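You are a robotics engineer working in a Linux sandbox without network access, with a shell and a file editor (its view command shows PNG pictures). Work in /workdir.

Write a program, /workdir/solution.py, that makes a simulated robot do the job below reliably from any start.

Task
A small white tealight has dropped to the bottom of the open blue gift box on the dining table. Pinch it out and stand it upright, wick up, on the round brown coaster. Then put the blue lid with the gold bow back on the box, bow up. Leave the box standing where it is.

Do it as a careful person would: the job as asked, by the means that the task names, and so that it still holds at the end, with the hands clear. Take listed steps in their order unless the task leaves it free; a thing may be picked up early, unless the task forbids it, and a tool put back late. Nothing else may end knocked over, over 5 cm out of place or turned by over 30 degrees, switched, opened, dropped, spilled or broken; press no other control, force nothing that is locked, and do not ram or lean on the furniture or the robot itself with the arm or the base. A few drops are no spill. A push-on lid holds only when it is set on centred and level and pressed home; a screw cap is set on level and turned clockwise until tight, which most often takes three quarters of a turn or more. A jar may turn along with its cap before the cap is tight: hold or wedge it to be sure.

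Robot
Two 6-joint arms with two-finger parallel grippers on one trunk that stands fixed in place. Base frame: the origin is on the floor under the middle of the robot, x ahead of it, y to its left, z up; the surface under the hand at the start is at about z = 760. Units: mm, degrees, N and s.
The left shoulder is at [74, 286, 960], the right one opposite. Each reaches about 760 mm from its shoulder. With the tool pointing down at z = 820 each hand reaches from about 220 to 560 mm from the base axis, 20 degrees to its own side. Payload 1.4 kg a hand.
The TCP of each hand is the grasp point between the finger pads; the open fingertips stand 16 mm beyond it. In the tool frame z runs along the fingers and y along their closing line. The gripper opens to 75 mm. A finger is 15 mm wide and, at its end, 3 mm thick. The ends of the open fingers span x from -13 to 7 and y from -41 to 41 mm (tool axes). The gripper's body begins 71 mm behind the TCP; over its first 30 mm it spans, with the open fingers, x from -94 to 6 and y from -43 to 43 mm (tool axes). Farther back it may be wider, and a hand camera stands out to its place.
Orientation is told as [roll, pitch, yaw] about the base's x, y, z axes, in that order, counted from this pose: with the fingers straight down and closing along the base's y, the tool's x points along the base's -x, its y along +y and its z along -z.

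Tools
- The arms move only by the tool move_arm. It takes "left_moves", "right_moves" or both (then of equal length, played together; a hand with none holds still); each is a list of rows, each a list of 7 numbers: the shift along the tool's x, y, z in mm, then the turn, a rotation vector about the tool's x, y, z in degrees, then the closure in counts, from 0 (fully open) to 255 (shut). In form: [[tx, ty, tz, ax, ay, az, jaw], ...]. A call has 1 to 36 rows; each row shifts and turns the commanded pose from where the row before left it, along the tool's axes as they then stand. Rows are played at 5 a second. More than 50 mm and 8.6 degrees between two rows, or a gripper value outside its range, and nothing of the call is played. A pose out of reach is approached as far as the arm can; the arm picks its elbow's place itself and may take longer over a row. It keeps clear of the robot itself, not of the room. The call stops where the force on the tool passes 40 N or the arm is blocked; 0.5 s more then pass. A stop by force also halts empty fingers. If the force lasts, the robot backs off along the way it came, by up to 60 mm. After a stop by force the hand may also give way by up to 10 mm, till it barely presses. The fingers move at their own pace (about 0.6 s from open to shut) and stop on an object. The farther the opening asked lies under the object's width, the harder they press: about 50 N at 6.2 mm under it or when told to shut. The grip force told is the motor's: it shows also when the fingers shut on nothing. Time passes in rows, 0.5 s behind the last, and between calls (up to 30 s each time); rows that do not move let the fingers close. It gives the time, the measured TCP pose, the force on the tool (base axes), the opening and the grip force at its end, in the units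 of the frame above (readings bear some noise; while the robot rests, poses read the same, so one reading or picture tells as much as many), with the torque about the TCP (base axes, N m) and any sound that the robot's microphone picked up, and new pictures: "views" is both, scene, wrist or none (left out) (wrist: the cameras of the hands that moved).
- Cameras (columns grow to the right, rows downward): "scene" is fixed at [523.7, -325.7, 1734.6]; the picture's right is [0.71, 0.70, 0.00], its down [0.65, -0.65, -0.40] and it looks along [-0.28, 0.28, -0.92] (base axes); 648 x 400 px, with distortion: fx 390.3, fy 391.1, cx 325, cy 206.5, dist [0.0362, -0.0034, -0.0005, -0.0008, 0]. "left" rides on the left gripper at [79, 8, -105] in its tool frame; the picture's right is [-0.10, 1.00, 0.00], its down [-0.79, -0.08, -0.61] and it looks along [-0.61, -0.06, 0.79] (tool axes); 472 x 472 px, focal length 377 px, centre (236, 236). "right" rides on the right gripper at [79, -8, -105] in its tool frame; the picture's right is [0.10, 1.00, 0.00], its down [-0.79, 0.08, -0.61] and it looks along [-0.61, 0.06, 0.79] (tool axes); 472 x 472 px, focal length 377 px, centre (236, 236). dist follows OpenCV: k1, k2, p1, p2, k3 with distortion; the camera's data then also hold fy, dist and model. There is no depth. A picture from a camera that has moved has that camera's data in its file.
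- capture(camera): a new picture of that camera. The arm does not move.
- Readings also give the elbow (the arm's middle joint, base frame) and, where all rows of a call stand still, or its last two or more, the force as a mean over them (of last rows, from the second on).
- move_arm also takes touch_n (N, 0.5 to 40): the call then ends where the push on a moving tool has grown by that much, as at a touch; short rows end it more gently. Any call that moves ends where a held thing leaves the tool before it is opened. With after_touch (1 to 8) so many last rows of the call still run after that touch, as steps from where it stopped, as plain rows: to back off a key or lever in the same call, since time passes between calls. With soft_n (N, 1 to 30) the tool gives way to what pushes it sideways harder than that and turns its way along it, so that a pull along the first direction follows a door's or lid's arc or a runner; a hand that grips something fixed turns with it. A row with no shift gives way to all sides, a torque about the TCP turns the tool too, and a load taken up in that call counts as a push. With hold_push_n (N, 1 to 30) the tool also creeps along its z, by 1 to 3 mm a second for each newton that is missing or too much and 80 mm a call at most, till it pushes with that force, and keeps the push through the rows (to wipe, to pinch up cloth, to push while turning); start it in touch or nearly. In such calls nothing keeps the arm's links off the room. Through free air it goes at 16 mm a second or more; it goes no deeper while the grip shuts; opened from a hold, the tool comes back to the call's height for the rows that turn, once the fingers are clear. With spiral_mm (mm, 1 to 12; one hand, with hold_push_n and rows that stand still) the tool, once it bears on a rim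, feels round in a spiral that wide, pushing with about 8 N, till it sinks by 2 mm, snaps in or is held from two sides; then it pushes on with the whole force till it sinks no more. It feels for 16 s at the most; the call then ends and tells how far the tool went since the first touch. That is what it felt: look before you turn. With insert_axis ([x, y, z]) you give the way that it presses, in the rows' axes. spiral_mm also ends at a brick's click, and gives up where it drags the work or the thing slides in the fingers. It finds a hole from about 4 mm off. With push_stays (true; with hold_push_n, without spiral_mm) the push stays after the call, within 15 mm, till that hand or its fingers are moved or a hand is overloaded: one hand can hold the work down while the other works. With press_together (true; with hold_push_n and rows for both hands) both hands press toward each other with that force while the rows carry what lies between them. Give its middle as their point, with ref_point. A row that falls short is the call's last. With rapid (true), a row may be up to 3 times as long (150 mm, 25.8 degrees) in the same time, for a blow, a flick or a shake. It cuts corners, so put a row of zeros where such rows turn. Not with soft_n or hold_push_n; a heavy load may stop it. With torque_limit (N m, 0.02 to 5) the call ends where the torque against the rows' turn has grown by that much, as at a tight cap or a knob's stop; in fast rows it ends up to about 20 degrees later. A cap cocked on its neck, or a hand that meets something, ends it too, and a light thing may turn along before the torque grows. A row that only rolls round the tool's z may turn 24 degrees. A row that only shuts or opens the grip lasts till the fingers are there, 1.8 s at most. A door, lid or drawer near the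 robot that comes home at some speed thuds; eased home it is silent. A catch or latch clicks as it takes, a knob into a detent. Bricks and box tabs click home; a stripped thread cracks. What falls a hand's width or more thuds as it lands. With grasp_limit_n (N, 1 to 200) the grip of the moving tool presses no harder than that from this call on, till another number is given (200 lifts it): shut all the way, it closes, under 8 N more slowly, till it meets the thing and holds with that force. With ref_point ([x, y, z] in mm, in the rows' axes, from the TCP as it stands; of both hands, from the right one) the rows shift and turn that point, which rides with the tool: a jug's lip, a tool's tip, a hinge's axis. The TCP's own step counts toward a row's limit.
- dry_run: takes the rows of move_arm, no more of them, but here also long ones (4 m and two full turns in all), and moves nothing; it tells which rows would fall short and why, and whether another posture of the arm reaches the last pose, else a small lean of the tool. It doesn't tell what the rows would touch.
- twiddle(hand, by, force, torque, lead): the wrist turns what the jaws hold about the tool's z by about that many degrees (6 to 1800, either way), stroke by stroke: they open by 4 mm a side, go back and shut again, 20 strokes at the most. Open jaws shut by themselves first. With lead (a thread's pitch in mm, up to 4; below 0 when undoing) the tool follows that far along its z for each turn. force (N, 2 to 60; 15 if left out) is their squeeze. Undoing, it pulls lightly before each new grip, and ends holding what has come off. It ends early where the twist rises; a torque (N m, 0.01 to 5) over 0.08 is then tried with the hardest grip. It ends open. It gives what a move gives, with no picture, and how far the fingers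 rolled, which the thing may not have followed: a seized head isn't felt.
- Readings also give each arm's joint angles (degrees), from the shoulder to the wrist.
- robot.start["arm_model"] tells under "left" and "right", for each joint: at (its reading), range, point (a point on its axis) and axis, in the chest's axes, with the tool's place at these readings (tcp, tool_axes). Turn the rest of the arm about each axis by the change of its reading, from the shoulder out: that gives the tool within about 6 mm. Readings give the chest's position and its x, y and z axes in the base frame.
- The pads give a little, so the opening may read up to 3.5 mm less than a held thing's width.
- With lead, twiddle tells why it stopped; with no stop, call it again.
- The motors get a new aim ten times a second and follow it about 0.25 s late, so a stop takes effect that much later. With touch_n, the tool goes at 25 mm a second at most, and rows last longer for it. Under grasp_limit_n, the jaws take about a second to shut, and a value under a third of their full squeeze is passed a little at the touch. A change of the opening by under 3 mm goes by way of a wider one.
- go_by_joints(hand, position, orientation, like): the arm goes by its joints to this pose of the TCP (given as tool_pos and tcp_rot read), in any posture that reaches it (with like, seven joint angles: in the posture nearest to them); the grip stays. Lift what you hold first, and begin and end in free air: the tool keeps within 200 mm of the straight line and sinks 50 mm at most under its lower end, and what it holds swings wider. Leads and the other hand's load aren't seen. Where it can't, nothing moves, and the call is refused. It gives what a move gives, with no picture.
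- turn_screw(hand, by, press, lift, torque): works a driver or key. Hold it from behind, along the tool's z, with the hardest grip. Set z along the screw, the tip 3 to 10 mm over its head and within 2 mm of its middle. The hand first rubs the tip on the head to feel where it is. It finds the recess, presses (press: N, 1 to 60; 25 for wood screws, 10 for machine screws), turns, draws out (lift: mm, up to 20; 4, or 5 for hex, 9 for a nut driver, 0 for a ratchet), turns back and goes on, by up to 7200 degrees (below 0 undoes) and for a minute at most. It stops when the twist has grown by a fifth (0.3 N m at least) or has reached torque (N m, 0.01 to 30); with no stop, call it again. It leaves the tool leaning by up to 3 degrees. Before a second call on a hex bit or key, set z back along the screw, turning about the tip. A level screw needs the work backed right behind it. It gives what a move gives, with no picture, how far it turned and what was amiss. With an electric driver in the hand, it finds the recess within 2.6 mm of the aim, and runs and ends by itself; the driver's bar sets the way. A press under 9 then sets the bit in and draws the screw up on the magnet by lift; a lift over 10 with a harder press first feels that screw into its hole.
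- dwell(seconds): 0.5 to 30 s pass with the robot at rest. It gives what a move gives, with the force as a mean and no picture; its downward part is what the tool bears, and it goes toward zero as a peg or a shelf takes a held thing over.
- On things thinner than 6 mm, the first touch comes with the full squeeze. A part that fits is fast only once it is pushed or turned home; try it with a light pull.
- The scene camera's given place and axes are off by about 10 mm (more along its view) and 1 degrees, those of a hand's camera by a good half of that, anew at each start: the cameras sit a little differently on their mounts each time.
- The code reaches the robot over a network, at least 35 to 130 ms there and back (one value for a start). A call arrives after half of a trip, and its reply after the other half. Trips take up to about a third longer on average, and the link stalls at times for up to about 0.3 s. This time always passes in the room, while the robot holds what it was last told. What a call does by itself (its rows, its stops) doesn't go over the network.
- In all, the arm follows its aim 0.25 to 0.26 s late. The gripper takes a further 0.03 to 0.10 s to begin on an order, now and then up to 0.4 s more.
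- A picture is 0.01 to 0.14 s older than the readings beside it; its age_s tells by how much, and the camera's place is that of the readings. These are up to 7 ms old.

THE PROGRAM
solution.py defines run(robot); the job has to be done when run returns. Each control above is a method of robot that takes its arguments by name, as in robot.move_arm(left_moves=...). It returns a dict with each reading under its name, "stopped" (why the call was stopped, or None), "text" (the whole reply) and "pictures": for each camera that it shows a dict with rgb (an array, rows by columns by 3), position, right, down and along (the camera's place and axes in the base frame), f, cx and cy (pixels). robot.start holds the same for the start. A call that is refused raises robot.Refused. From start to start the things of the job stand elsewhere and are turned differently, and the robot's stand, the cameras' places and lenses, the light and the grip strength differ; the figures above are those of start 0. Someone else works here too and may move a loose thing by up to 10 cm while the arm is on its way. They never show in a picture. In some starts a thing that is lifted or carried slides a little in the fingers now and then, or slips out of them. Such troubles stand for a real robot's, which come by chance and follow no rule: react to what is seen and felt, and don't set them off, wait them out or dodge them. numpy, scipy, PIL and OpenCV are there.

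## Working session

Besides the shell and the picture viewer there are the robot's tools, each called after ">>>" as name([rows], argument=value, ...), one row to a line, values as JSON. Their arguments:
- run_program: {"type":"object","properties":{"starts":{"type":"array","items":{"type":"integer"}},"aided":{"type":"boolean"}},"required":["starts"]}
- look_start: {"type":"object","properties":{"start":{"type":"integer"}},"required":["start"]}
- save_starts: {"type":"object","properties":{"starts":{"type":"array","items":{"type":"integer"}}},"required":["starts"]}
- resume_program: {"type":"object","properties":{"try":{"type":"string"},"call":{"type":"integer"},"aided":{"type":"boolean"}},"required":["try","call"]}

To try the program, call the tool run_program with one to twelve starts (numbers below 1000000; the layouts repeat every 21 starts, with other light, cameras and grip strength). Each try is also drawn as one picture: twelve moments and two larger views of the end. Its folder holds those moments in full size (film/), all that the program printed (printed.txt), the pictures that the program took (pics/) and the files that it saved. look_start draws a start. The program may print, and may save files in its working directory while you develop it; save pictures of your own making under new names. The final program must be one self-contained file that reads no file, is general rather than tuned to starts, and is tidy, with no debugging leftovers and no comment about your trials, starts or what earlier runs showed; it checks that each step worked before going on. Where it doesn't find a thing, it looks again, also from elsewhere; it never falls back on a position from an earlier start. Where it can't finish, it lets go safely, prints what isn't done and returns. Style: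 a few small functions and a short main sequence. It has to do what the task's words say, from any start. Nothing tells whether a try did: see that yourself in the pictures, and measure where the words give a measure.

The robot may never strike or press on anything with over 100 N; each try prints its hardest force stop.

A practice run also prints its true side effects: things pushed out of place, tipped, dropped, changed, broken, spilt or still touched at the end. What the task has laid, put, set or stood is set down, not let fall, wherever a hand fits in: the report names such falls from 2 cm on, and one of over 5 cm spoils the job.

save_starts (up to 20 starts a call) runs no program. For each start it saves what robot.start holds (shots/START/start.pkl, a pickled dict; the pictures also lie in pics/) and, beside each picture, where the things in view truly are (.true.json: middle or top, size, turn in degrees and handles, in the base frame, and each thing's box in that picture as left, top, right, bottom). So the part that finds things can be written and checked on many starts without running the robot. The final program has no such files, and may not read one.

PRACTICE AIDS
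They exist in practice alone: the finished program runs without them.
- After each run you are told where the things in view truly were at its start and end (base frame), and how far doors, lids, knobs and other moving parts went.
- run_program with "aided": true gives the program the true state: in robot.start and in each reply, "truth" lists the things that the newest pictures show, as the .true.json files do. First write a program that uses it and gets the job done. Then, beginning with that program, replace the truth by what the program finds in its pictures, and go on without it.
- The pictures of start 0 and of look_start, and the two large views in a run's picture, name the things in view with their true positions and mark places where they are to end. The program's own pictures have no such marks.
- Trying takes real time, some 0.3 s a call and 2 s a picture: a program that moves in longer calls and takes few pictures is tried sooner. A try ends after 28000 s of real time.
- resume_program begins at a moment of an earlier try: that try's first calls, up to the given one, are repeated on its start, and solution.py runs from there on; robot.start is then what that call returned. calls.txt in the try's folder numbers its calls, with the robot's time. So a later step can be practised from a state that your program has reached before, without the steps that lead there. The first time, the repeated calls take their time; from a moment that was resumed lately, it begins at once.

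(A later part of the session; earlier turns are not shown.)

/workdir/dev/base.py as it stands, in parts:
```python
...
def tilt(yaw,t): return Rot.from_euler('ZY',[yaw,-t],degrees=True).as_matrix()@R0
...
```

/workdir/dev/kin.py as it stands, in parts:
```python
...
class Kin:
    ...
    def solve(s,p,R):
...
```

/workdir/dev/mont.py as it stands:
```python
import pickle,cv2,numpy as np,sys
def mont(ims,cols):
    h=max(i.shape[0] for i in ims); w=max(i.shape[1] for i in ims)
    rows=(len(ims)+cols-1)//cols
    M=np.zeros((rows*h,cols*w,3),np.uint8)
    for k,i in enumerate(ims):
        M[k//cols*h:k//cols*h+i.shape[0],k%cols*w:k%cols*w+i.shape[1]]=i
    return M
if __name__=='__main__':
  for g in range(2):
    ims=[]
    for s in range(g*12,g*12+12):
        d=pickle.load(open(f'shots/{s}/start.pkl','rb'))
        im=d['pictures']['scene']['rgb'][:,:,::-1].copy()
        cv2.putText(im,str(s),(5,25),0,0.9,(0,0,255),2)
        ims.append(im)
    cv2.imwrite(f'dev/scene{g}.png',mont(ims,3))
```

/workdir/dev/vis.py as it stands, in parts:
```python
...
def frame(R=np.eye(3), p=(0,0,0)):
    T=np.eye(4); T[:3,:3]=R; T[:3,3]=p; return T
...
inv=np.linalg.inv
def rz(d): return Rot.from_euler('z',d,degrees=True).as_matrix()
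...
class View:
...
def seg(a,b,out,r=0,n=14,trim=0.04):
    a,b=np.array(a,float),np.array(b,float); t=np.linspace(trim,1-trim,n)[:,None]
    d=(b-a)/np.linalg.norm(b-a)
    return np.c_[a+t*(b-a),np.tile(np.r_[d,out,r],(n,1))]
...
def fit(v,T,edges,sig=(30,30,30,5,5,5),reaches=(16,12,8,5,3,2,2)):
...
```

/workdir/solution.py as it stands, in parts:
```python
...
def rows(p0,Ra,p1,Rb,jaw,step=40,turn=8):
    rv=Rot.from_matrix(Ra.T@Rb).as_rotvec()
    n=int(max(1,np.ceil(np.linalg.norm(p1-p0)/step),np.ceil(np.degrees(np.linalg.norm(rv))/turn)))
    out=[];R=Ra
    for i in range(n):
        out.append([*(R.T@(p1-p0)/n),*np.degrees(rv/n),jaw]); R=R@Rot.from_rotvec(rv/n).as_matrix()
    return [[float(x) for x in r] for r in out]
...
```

View /workdir/dev/w.png

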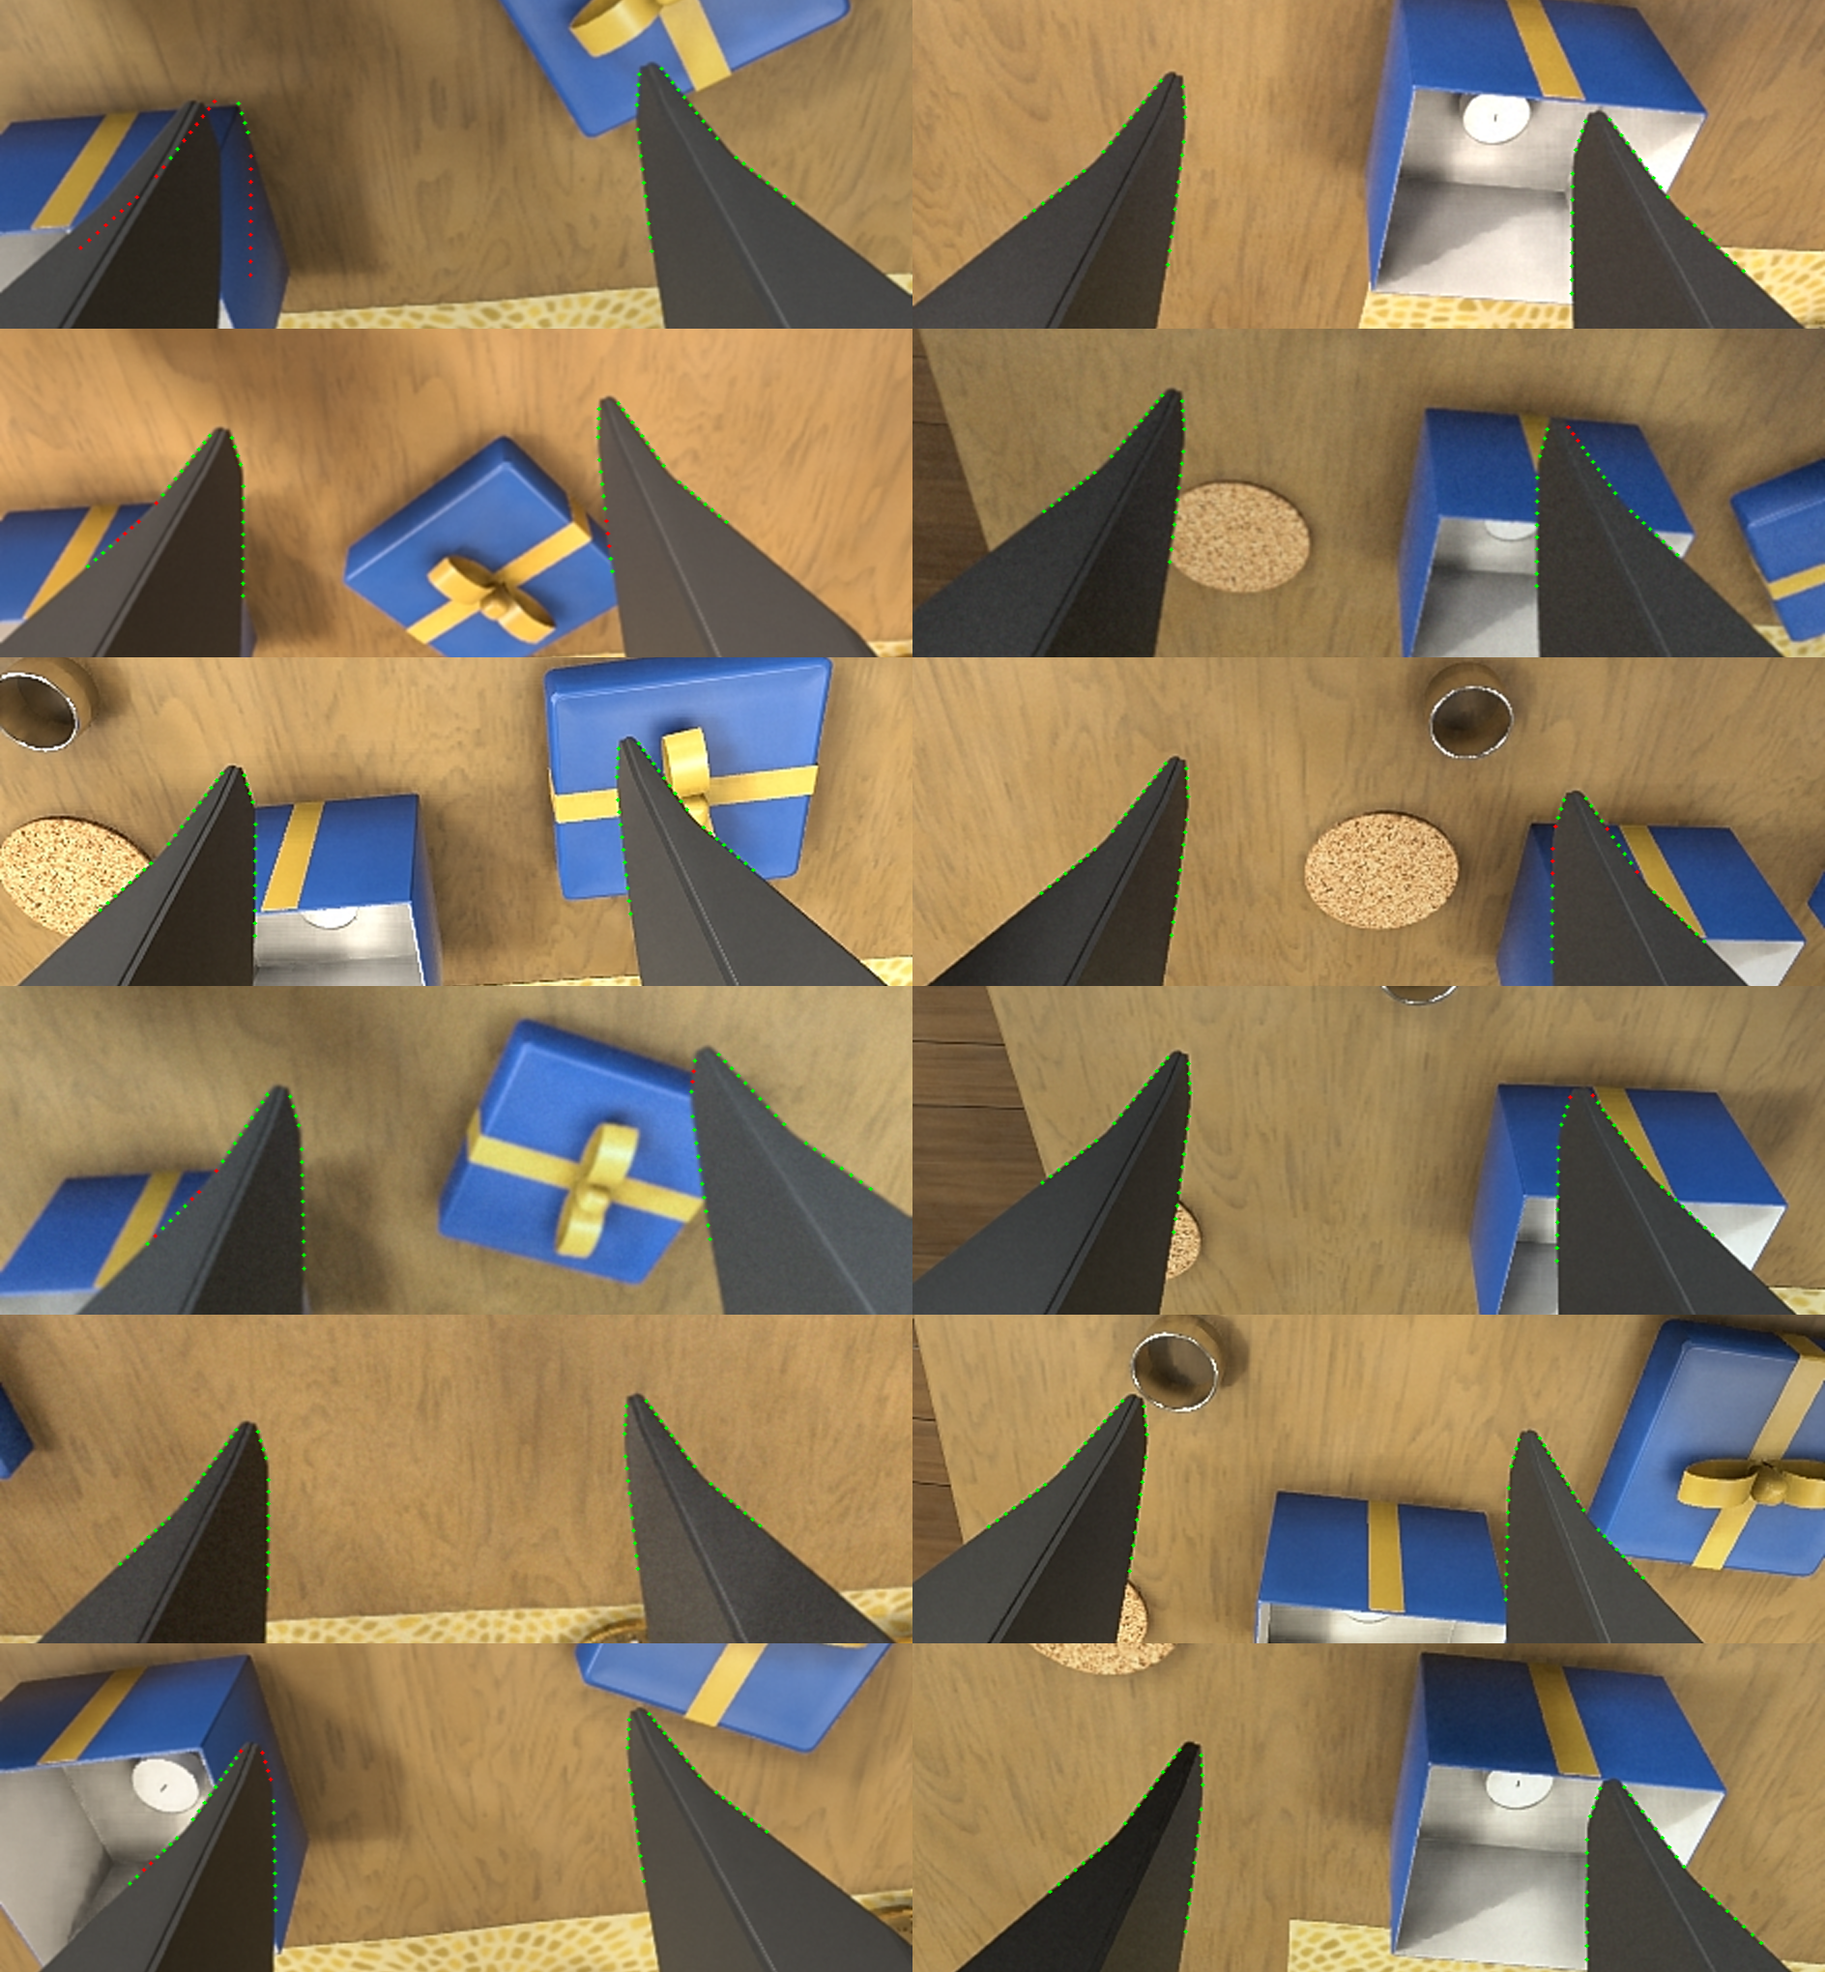

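```bash
cd /workdir; cat > dev/t4.py <<'E'
import sys,pickle,json; sys.path.insert(0,'dev')
from base import *; from kin import *
st=pickle.load(open('shots/0/start.pkl','rb')); K={h:Kin(st,h) for h in ('left','right')}
def marg(h,p,yaw,t):
    q,s=K[h].solve(np.array(p,float),tilt(yaw,t)); r=K[h].range
    return min(s,(q-r[:,0]).min()*2 if s>0 else 99,(r[:,1]-q).min()*2 if s>0 else 99)
for s in range(21):
    T={x['name']:x for x in json.load(open(f'shots/{s}/pics/000_scene.true.json'))['things'] if 'centre' in x}
    b=T['gift box']['centre'][:2]; l=T['box lid']['centre'][:2]; ly=T['box lid']['yaw']; c=T['coaster']['centre'][:2]
    o=[]
    for h in K:
        o.append((h[0],[int(min(marg(h,[*b,785],0,28),marg(h,[*b,900],0,28))),int(max(min(marg(h,[*c,785],y,28),marg(h,[*c,850],y,28)) for y in range(-90,91,15)))]))
    print(s,'tea',o,end=' lid ')
    for t in (0,15,25,35,45):
        best=max((min(max(min(marg(h,[*l,z],ly+k,t) for z in (800,880)) for k in (0,180)),max(min(marg(h,[*b,z],k,t) for z in (870,920)) for k in (0,90,-90))),h) for h in K)
        print(t,best[1][0],int(best[0]),end=' | ')
    print()
E
python3 dev/t4.py
```

```text
0 tea [('l', [-34, -134]), ('r', [104, 75])] lid 0 r 0 | 15 r -12 | 25 r 8 | 35 r 29 | 45 r 50 | 
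1 tea [('l', [-90, -218]), ('r', [89, 80])] lid 0 r -36 | 15 r -60 | 25 r -18 | 35 r 23 | 45 r 65 | 
2 tea [('l', [89, 65]), ('r', [-90, 58])] lid 0 l 11 | 15 l 30 | 25 l 69 | 35 l 96 | 45 l 76 | 
3 tea [('l', [-53, -286]), ('r', [71, 52])] lid 0 r -66 | 15 r -74 | 25 r -61 | 35 l -37 | 45 l -5 | 
4 tea [('l', [-155, -301]), ('r', [106, 62])] lid 0 r 16 | 15 r 46 | 25 r 86 | 35 r 107 | 45 r 98 | 
5 tea [('l', [86, -3]), ('r', [86, 74])] lid 0 l 0 | 15 l 39 | 25 l 69 | 35 l 70 | 45 l 64 | 
6 tea [('l', [-76, -227]), ('r', [83, 87])] lid 0 r -70 | 15 r -11 | 25 r 30 | 35 r 72 | 45 r 113 | 
7 tea [('l', [107, 52]), ('r', [-52, 117])] lid 0 l 27 | 15 l 59 | 25 l 62 | 35 l 43 | 45 l 26 | 
8 tea [('l', [-38, -161]), ('r', [105, 109])] lid 0 r -60 | 15 r -69 | 25 l -51 | 35 l -21 | 45 l 9 | 
9 tea [('l', [15, -62]), ('r', [85, 72])] lid 0 l -18 | 15 l -32 | 25 l -1 | 35 l 30 | 45 l 30 | 
10 tea [('l', [92, 77]), ('r', [-96, 76])] lid 0 l 12 | 15 l 32 | 25 l 71 | 35 l 112 | 45 l 101 | 
11 tea [('l', [-115, -234]), ('r', [98, 129])] lid 0 r -63 | 15 r -3 | 25 r 37 | 35 r 80 | 45 r 121 | 
12 tea [('l', [5, -213]), ('r', [4, 29])] lid 0 l -41 | 15 l -47 | 25 l -12 | 35 l 22 | 45 l 58 | 
13 tea [('l', [106, 116]), ('r', [-47, 107])] lid 0 l 25 | 15 l 46 | 25 l 46 | 35 l 44 | 45 l 38 | 
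14 tea [('l', [-3, -123]), ('r', [35, 126])] lid 0 l -44 | 15 l -54 | 25 l -20 | 35 l 13 | 45 l 48 | 
15 tea [('l', [98, 19]), ('r', [-112, 129])] lid 0 l 14 | 15 l 37 | 25 l 73 | 35 l 92 | 45 l 97 | 
16 tea [('l', [-14, -116]), ('r', [44, 120])] lid 0 r -22 | 15 r -39 | 25 r -9 | 35 r 19 | 45 r 48 | 
17 tea [('l', [-80, -253]), ('r', [85, 78])] lid 0 r -38 | 15 r 20 | 25 r 62 | 35 r 104 | 45 r 133 | 
18 tea [('l', [-5, -108]), ('r', [37, 75])] lid 0 l -46 | 15 l -55 | 25 l -22 | 35 l 11 | 45 l 46 | 
19 tea [('l', [-105, -257]), ('r', [95, 18])] lid 0 r -82 | 15 r -33 | 25 r 6 | 35 r 46 | 45 r 85 | 
20 tea [('l', [61, 38]), ('r', [-176, 34])] lid 0 l -64 | 15 l -4 | 25 l 37 | 35 l 80 | 45 l 121 | 
```

```bash
cd /workdir; cat > dev/hand.py <<'E'
import pickle
R0=np.diag([-1.,1,-1])
np.set_printoptions(precision=1,suppress=True,linewidth=200)
def aim(p,yaw,t): return frame(Rot.from_euler('ZY',[yaw,-t],degrees=True).as_matrix()@R0,p)
FING=np.vstack([seg(np.array(a)*[1,g,1],np.array(b)*[1,g,1],[0,g*o,0],n=n,trim=.15) for g in (-1,1) for a,b,o,n in [((5,37.5,16),(-6.2,37.5,16),-1,4),((-6.2,37.5,16),(-25.8,37.95,-5.2),-1,10),((5,40.4,16.5),(4.9,45.3,-10.35),1,10),((4.9,45.3,-10.35),(5,51.7,-26),1,8)]])
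LOG=[]
class Hand:
    def __init__(s,robot,name,state):
        s.r=robot;s.n=name;s.st=state;s.kin=Kin(robot.start,name);s.dR=np.eye(3);s.dp=np.zeros(3);s.jaw=0
        v=View(robot.start['pictures'][name]); s.mount=inv(s.read())@v.T
        v.blue=-(2*v.rgb.max(2)-v.rgb.min(2)); o=s.mount[:3,3]; best=None
        for d in [(0,0,0),(0,0,7),(0,0,-7),(0,4,0),(0,-4,0)]:
            T,i=fit(v,frame(p=d)@inv(s.mount)@frame(p=o),lambda e:FING-np.r_[o,np.zeros(7)],sig=(8,8,8,.6,.6,.6),reaches=(24,16,12,8,5,3,2))
            if best is None or i['good']>best[0]: best=i['good'],inv(T@frame(p=-o))
        s.mount=best[1]; print(name,'mount',best[0],s.mount[:3,3])
    def read(s): return frame(Rot.from_euler('xyz',s.st[s.n+'_tcp_rot'],degrees=True).as_matrix()@R0,s.st[s.n+'_tool_pos'])
    def pose(s):
        T=s.read(); return frame(s.dR@T[:3,:3],T[:3,3]+s.dp)
    def call(s,rows,tag='',**k):
        rep=s.r.move_arm(**{s.n+'_moves':[[float(x) for x in r] for r in rows]},**k); s.st.update(rep); LOG.append((tag,rep))
        if 'out of reach' in rep['text'] or rep['stopped']: print('   !!',rep['stopped'],[l for l in rep['text'].split('\n') if 'reach' in l])
        return rep
    def move(s,T,tag='',settle=1,step=35,**k):
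        for it in range(settle+1):
            A=s.read(); p=T[:3,3]-s.dp-A[:3,3]; rv=Rot.from_matrix(A[:3,:3].T@s.dR.T@T[:3,:3]).as_rotvec(degrees=True)
            if it and np.linalg.norm(p)<.7 and np.linalg.norm(rv)<.4: break
            n=int(max(1,np.ceil(np.linalg.norm(p)/step),np.ceil(np.linalg.norm(rv)/8)))
            R=A[:3,:3]; rows=[]
            for i in range(n): rows.append([*(R.T@p/n),*(rv/n),s.jaw]); R=R@Rot.from_rotvec(rv/n,degrees=True).as_matrix()
            rep=s.call(rows,tag,**k); Q=s.pose()
            print(' ',tag,s.n,'t',rep['clock'],'err',Q[:3,3]-T[:3,3],Rot.from_matrix(Q[:3,:3]@T[:3,:3].T).as_rotvec(degrees=True),'F',rep[s.n+'_force'],'w',rep[s.n+'_grip_width'])
            if rep['stopped']: break
        return rep
    def grip(s,w,**k):
        s.jaw=round(255*(1-w/75)); rep=s.call([[0]*6+[s.jaw]],'grip',**k); print('  grip',rep[s.n+'_grip_width'],rep[s.n+'_gripper_force'],rep[s.n+'_force']); return rep
    def look(s,tag='look'):
        rep=s.r.capture(camera=s.n); s.st['truth']=rep.get('truth'); v=View(rep['pictures'][s.n]); v.T=s.pose()@s.mount
        LOG.append((tag,rep,v.T,s.pose())); return v
    def sync(s,To,ed,tag=''):
        v=s.look(tag); T,i=max((fit(v,frame(p=d)@inv(v.T)@To,ed,reaches=(30,24,16,12,8,5,3,2,2)) for d in [(0,0,0),(12,0,0),(-12,0,0),(0,12,0),(0,-12,0)]),key=lambda x:x[1]['good'])
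        Tt=To@inv(T)@inv(s.mount); A=s.read(); s.dR=Tt[:3,:3]@A[:3,:3].T; s.dp=Tt[:3,3]-A[:3,3]
        print('sync',tag,s.n,'good %.2f'%i['good'],s.dp,Rot.from_matrix(s.dR).as_rotvec(degrees=True))
def tr(st,name): return [x for x in st['truth'] if x['name']==name and 'centre' in x][0]
def show(st,*names):
    for x in st['truth']:
        if x['name'] in names and 'centre' in x: print('    TRUE',x['name'],x['centre'],x['yaw'],x['tilt'],x['foot_top_z'])
E
cat > dev/e1.py <<'E'
def run(robot):
  try:
    st=dict(robot.start); L,R=Hand(robot,'left',st),Hand(robot,'right',st)
    b=np.array([*tr(st,'gift box')['centre'][:2],0]); Tb=frame(p=b+[0,0,760]); l=tr(st,'box lid'); Tl=frame(rz(l['yaw']),[*l['centre'][:2],760]); c=np.array([*tr(st,'coaster')['centre'][:2],0])
    L.move(aim([300,330,960],-20,15),'park',0)
    R.move(aim(b+[-50,0,930],0,8),'look',0); R.sync(Tb,box_edges)
    R.move(aim(b+[-20,0,905],0,20),'look',0); R.sync(Tb,box_edges)
    R.jaw=round(255*(1-56/75))
    R.move(aim(b+[-6,0,880],0,28),'pre',3); R.look()
    L.move(aim(b+[-20,230,920],-90,30),'obs',0); L.sync(Tb,box_edges)
    R.move(aim(b+[-4,0,830],0,28),'down',2,touch_n=15); L.look()
    R.move(aim(b+[-4,0,784],0,28),'down',2,touch_n=15); L.look(); R.look(); show(st,'tealight','gift box')
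    R.grip(0); R.look(); show(st,'tealight','gift box')
    R.move(aim(b+[-4,0,900],0,28),'up',0); R.look(); L.look(); show(st,'tealight','gift box')
    R.move(aim(c+[-4,0,900],0,28),'over',0); R.look()
    R.move(aim(c+[-4,0,820],0,28),'over',1); R.look(); show(st,'tealight')
    R.move(aim(c+[-4,0,780],0,28),'set',0,touch_n=8); R.look(); show(st,'tealight')
    R.grip(60); R.look(); show(st,'tealight')
    R.move(aim(c+[-4,0,900],0,15),'up',0); R.look(); show(st,'tealight','coaster')
    R.grip(75)
    ly=l['yaw']-180; lp=Tl[:3,3]*[1,1,0]; f=rz(ly)[:,0]
    L.move(aim(lp-60*f+[0,0,920],ly,10),'look',0); L.sync(Tl,lid_edges)
    L.move(aim(lp-40*f+[0,0,860],ly,30),'look',0); L.sync(Tl,lid_edges)
    R.move(aim([360,-120,900],90,40),'obs',0); R.sync(Tl,lid_edges)
    L.jaw=round(255*(1-45/75))
    L.move(aim(lp-7*f+[0,0,850],ly,30),'pre',2); L.sync(Tl,lid_edges)
    L.move(aim(lp-7*f+[0,0,810],ly,30),'down',2,touch_n=15); L.look(); R.look(); show(st,'box lid')
    L.grip(0); L.look(); R.look(); show(st,'box lid')
    L.move(aim(lp-7*f+[0,0,880],ly,30),'up',0); L.look(); R.look(); show(st,'box lid')
    L.move(aim(lp+[0,-30,880],-40,30),'up',0); L.look(); R.look(); show(st,'box lid')
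  finally: pickle.dump(LOG,open('log.pkl','wb'))
E
cat dev/vis.py dev/kin.py dev/hand.py dev/e1.py > solution.py
```

```text
(no output)
```

>>> run_program(starts=[0], aided=true)

```text
start 0: the program ran to its end; ended at 50 s after 62 calls; force stops 0; side effects: gift box lid was dropped, not set down; picture: runs/004_start0/film.png
truly, at the start (base frame, mm): tealight middle [470.0, -127.0, 772.0], turned -90.0 degrees; coaster top [329.0, -381.0, 766.0], turned 41.0 degrees; box lid middle [334.0, 157.0, 786.0], turned 117.0 degrees; gift box middle [470.0, -127.0, 808.0], turned -90.0 degrees; napkin ring middle [320.0, -247.0, 774.0], turned -90.0 degrees; coaster middle [329.0, -381.0, 763.0], turned 41.0 degrees
truly, at the end (base frame, mm): tealight middle [499.0, -93.0, 772.0], turned -85.0 degrees; coaster top [331.0, -372.0, 766.0], turned 41.0 degrees; box lid middle [316.0, 186.0, 786.0], turned 103.0 degrees; gift box middle [473.0, -129.0, 808.0], turned -90.0 degrees; napkin ring middle [320.0, -247.0, 774.0], turned -90.0 degrees; coaster middle [331.0, -372.0, 763.0], turned 41.0 degrees; deer figurine middle [715.0, 126.0, 845.0], turned 118.0 degrees; jar lid middle [642.0, 400.0, 816.0], turned -10.0 degrees; small snowy fir tree middle [735.0, 274.0, 950.0], turned -115.0 degrees; footed jar middle [740.0, 310.0, 829.0], turned -90.0 degrees
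p right t 22.9 err [ -6.6  -3.2 -20.6] [-1.9  2.8 -0.2] F [-3.7, -2.7, -2.7] w 0.0
    TRUE tealight [499.0, -93.0, 772.0] -85.0 0 [764.0, 781.0]
    TRUE gift box [473.0, -129.0, 808.0] -90.0 0 [760.0, 857.0]
  over right t 25.4 err [ 6.8 -0.5  5.7] [ 0.  -1.2 -0.2] F [3.5, -0.5, 2.9] w 0.0
  over right t 26.6 err [-0.3  1.4  3.2] [ 0.2 -0.2 -0.2] F [1.2, -0.1, 3.4] w 0.0
  over right t 27.4 err [-1.4  0.3 -1.1] [0.1 0.3 0.2] F [0.5, 0.2, 2.0] w 0.0
    TRUE tealight [499.0, -93.0, 772.0] -85.0 0 [764.0, 781.0]
  set right t 29.6 err [-0.5 -0.2 -0.1] [-0.1 -0.   0.2] F [-1.2, 0.7, 4.2] w 0.0
    TRUE tealight [499.0, -93.0, 772.0] -85.0 0 [764.0, 781.0]
  grip 60.2 0.1 [0.1, 1.7, 2.5]
    TRUE tealight [499.0, -93.0, 772.0] -85.0 0 [764.0, 781.0]
  up right t 32.4 err [-6.7 -0.  -7.9] [1.2 1.5 0.1] F [-3.8, 1.2, -3.3] w 60.2
    TRUE tealight [499.0, -93.0, 772.0] -85.0 0 [764.0, 781.0]
    TRUE coaster [331.0, -372.0, 763.0] 41.0 0 [760.0, 766.0]
  grip 75.0 0.1 [-0.8, -0.3, -1.5]
  look left t 35.2 err [ 2.2 -1.4 -3.2] [-0.5  0.6 -0.7] F [4.9, -1.7, 1.5] w 75.0
sync  left good 0.94 [ 1.4 -3.3 -9.9] [0.2 0.7 0.6]
  look left t 36.5 err [0.4 1.5 1.2] [0.6 0.2 0.2] F [1.4, -1.8, 1.2] w 75.0
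sync  left good 0.95 [ 3.6 -5.1 -7.6] [0.3 1.1 0.4]
  obs right t 39.7 err [ 2.6 -0.6  0.3] [-0.8 -0.4 -0.6] F [-7.6, -1.6, -1.9] w 75.0
sync  right good 0.90 [0.2 1.1 4.3] [ 1.6 -2.9  1.6]
  pre left t 40.7 err [-3.2  0.5  0.3] [-0.6  0.2 -0.1] F [-0.3, 1.1, 1.7] w 45.0
  pre left t 41.5 err [-0.9  0.8 -0.6] [ 0.1 -0.1  0.2] F [-2.5, 1.7, -0.4] w 45.0
  pre left t 42.2 err [ 1.   0.2 -0.2] [ 0.  -0.1  0.2] F [-3.8, 0.9, -0.7] w 45.0
sync  left good 0.94 [ 4.  -3.  -7.7] [0.6 1.2 0.7]
  down left t 44.5 err [ 6.  -0.8  3.5] [ 0.  -0.6  0.1] F [1.0, -0.1, 2.2] w 45.0
  down left t 45.4 err [-1.4  0.9 -1.9] [0.2 0.1 0. ] F [0.1, 0.8, 2.2] w 45.0
  down left t 46.1 err [-1.6  0.7 -1.8] [0.1 0.2 0.1] F [-1.7, 1.0, 0.2] w 45.0
    TRUE box lid [334.0, 157.0, 786.0] 117.0 0 [760.0, 812.0]
  grip 16.6 50.3 [-1.6, 1.8, -0.4]
    TRUE box lid [330.0, 156.0, 786.0] 108.0 0 [760.0, 812.0]
  up left t 48.5 err [-3.1 -0.4 -4.6] [ 0.1  0.9 -0.2] F [-0.2, 0.6, -4.2] w 17.9
    TRUE box lid [325.0, 163.0, 842.0] 107.0 21 [789.0, 896.0]
   !! stopped in row 3 (left hand): the held thing left the tool; the commanded pose is now the measured one []
  up left t 49.7 err [-1.6 23.5  0.2] [  0.  -0. -16.] F [1.0, -0.7, 0.2] w 0.0
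    TRUE box lid [316.0, 186.0, 786.0] 103.0 0 [760.0, 812.0]
```

```bash
cd /workdir; head -45 runs/004_start0/printed.txt; cat > dev/pics.py <<'E'
import sys,glob; sys.path.insert(0,'dev')
from mont import *
d=sys.argv[1]; a,b=int(sys.argv[2]),int(sys.argv[3]); ims=[]
for f in sorted(glob.glob(f'runs/{d}*/pics/*.png'))[a:b]:
    im=cv2.imread(f)
    if 'scene' not in f: im=im[::-1,::-1].copy()
    else: im=cv2.resize(im,None,fx=472/648,fy=472/648,interpolation=cv2.INTER_AREA)
    cv2.putText(im,f.split('/')[-1],(5,25),0,0.7,(0,0,255),2); ims.append(im)
cv2.imwrite('dev/w.png',mont(ims,4))
E
python3 dev/pics.py 004 3 15; cp dev/w.png dev/w1.png; python3 dev/pics.py 004 19 40
```

```text
left mount 0.609375 [ 74.8  10.7 -99.3]
right mount 1.0 [ 75.7 -10.7 -97.7]
  park left t 2.5 err [-0.8  0.1  1.4] [0.4 0.4 0.3] F [2.5, -0.8, 1.9] w 75.0
  look right t 4.1 err [-5.4 -2.8  1.6] [0.1 0.3 0.3] F [-7.3, -4.2, -3.3] w 75.0
sync  right good 0.84 [-1.1  1.2  0.2] [ 1.8 -1.3  1.9]
  look right t 5.3 err [4.1 2.5 2.8] [ 0.4 -0.4 -0. ] F [-0.7, -1.1, 0.6] w 75.0
sync  right good 0.90 [-1.7  1.2  1.1] [ 1.4 -1.2  2.1]
  pre right t 6.7 err [ -0.8  -0.3 -12.2] [-0.5  1.3 -0.3] F [3.9, 2.9, -1.2] w 56.0
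  pre right t 7.5 err [0.5 0.3 3.3] [ 0.2 -0.6 -0.1] F [3.0, 1.3, -0.5] w 56.0
  pre right t 8.3 err [ 0.5 -0.4  2.7] [ 0.2 -0.4  0.1] F [-0.1, -0.9, -0.8] w 56.0
  pre right t 9.0 err [-0.5 -0.6  2.9] [-0.2 -0.2  0.1] F [-2.8, -2.2, -0.6] w 56.0
  obs left t 11.5 err [-1.2 -0.4  3.4] [ 0.1 -1.   0.1] F [-7.7, 2.2, -1.3] w 75.0
sync  left good 0.69 [ 0.  -6.7 -5.1] [1.4 0.9 1.1]
  down right t 14.3 err [2.5 1.9 5.8] [ 0.1 -0.4  0.1] F [-1.1, 0.2, 1.7] w 56.0
  down right t 15.2 err [-1.1 -0.6 -0.7] [-0.2  0.2  0. ] F [1.1, 0.5, 1.0] w 56.0
  down right t 15.9 err [-1.3 -0.4 -1.6] [-0.3  0.2 -0. ] F [-2.3, -0.5, 0.8] w 56.0
  down right t 18.3 err [3.7 2.1 7.4] [ 0.6 -0.9  0. ] F [-1.0, 0.5, 3.2] w 56.0
  down right t 19.2 err [4.6 2.5 6.9] [ 0.7 -1.2 -0.1] F [-5.4, -1.2, 5.2] w 55.8
  down right t 20.1 err [5.1 2.6 6.5] [ 0.6 -1.  -0.1] F [-5.1, -1.4, 8.0] w 55.8
    TRUE tealight [499.0, -88.0, 772.0] -92.0 0 [764.0, 781.0]
    TRUE gift box [470.0, -127.0, 808.0] -90.0 0 [760.0, 857.0]
  grip 0.0 29.4 [-1.7, -2.1, 4.6]
    TRUE tealight [499.0, -93.0, 772.0] -85.0 0 [764.0, 781.0]
    TRUE gift box [473.0, -129.0, 808.0] -90.0 0 [760.0, 857.0]
  up right t 22.9 err [ -6.6  -3.2 -20.6] [-1.9  2.8 -0.2] F [-3.7, -2.7, -2.7] w 0.0
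    TRUE tealight [499.0, -93.0, 772.0] -85.0 0 [764.0, 781.0]
    TRUE gift box [473.0, -129.0, 808.0] -90.0 0 [760.0, 857.0]
  over right t 25.4 err [ 6.8 -0.5  5.7] [ 0.  -1.2 -0.2] F [3.5, -0.5, 2.9] w 0.0
  over right t 26.6 err [-0.3  1.4  3.2] [ 0.2 -0.2 -0.2] F [1.2, -0.1, 3.4] w 0.0
  over right t 27.4 err [-1.4  0.3 -1.1] [0.1 0.3 0.2] F [0.5, 0.2, 2.0] w 0.0
    TRUE tealight [499.0, -93.0, 772.0] -85.0 0 [764.0, 781.0]
  set right t 29.6 err [-0.5 -0.2 -0.1] [-0.1 -0.   0.2] F [-1.2, 0.7, 4.2] w 0.0
    TRUE tealight [499.0, -93.0, 772.0] -85.0 0 [764.0, 781.0]
  grip 60.2 0.1 [0.1, 1.7, 2.5]
    TRUE tealight [499.0, -93.0, 772.0] -85.0 0 [764.0, 781.0]
  up right t 32.4 err [-6.7 -0.  -7.9] [1.2 1.5 0.1] F [-3.8, 1.2, -3.3] w 60.2
    TRUE tealight [499.0, -93.0, 772.0] -85.0 0 [764.0, 781.0]
    TRUE coaster [331.0, -372.0, 763.0] 41.0 0 [760.0, 766.0]
  grip 75.0 0.1 [-0.8, -0.3, -1.5]
  look left t 35.2 err [ 2.2 -1.4 -3.2] [-0.5  0.6 -0.7] F [4.9, -1.7, 1.5] w 75.0
sync  left good 0.94 [ 1.4 -3.3 -9.9] [0.2 0.7 0.6]
  look left t 36.5 err [0.4 1.5 1.2] [0.6 0.2 0.2] F [1.4, -1.8, 1.2] w 75.0
sync  left good 0.95 [ 3.6 -5.1 -7.6] [0.3 1.1 0.4]
  obs right t 39.7 err [ 2.6 -0.6  0.3] [-0.8 -0.4 -0.6] F [-7.6, -1.6, -1.9] w 75.0
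sync  right good 0.90 [0.2 1.1 4.3] [ 1.6 -2.9  1.6]
```

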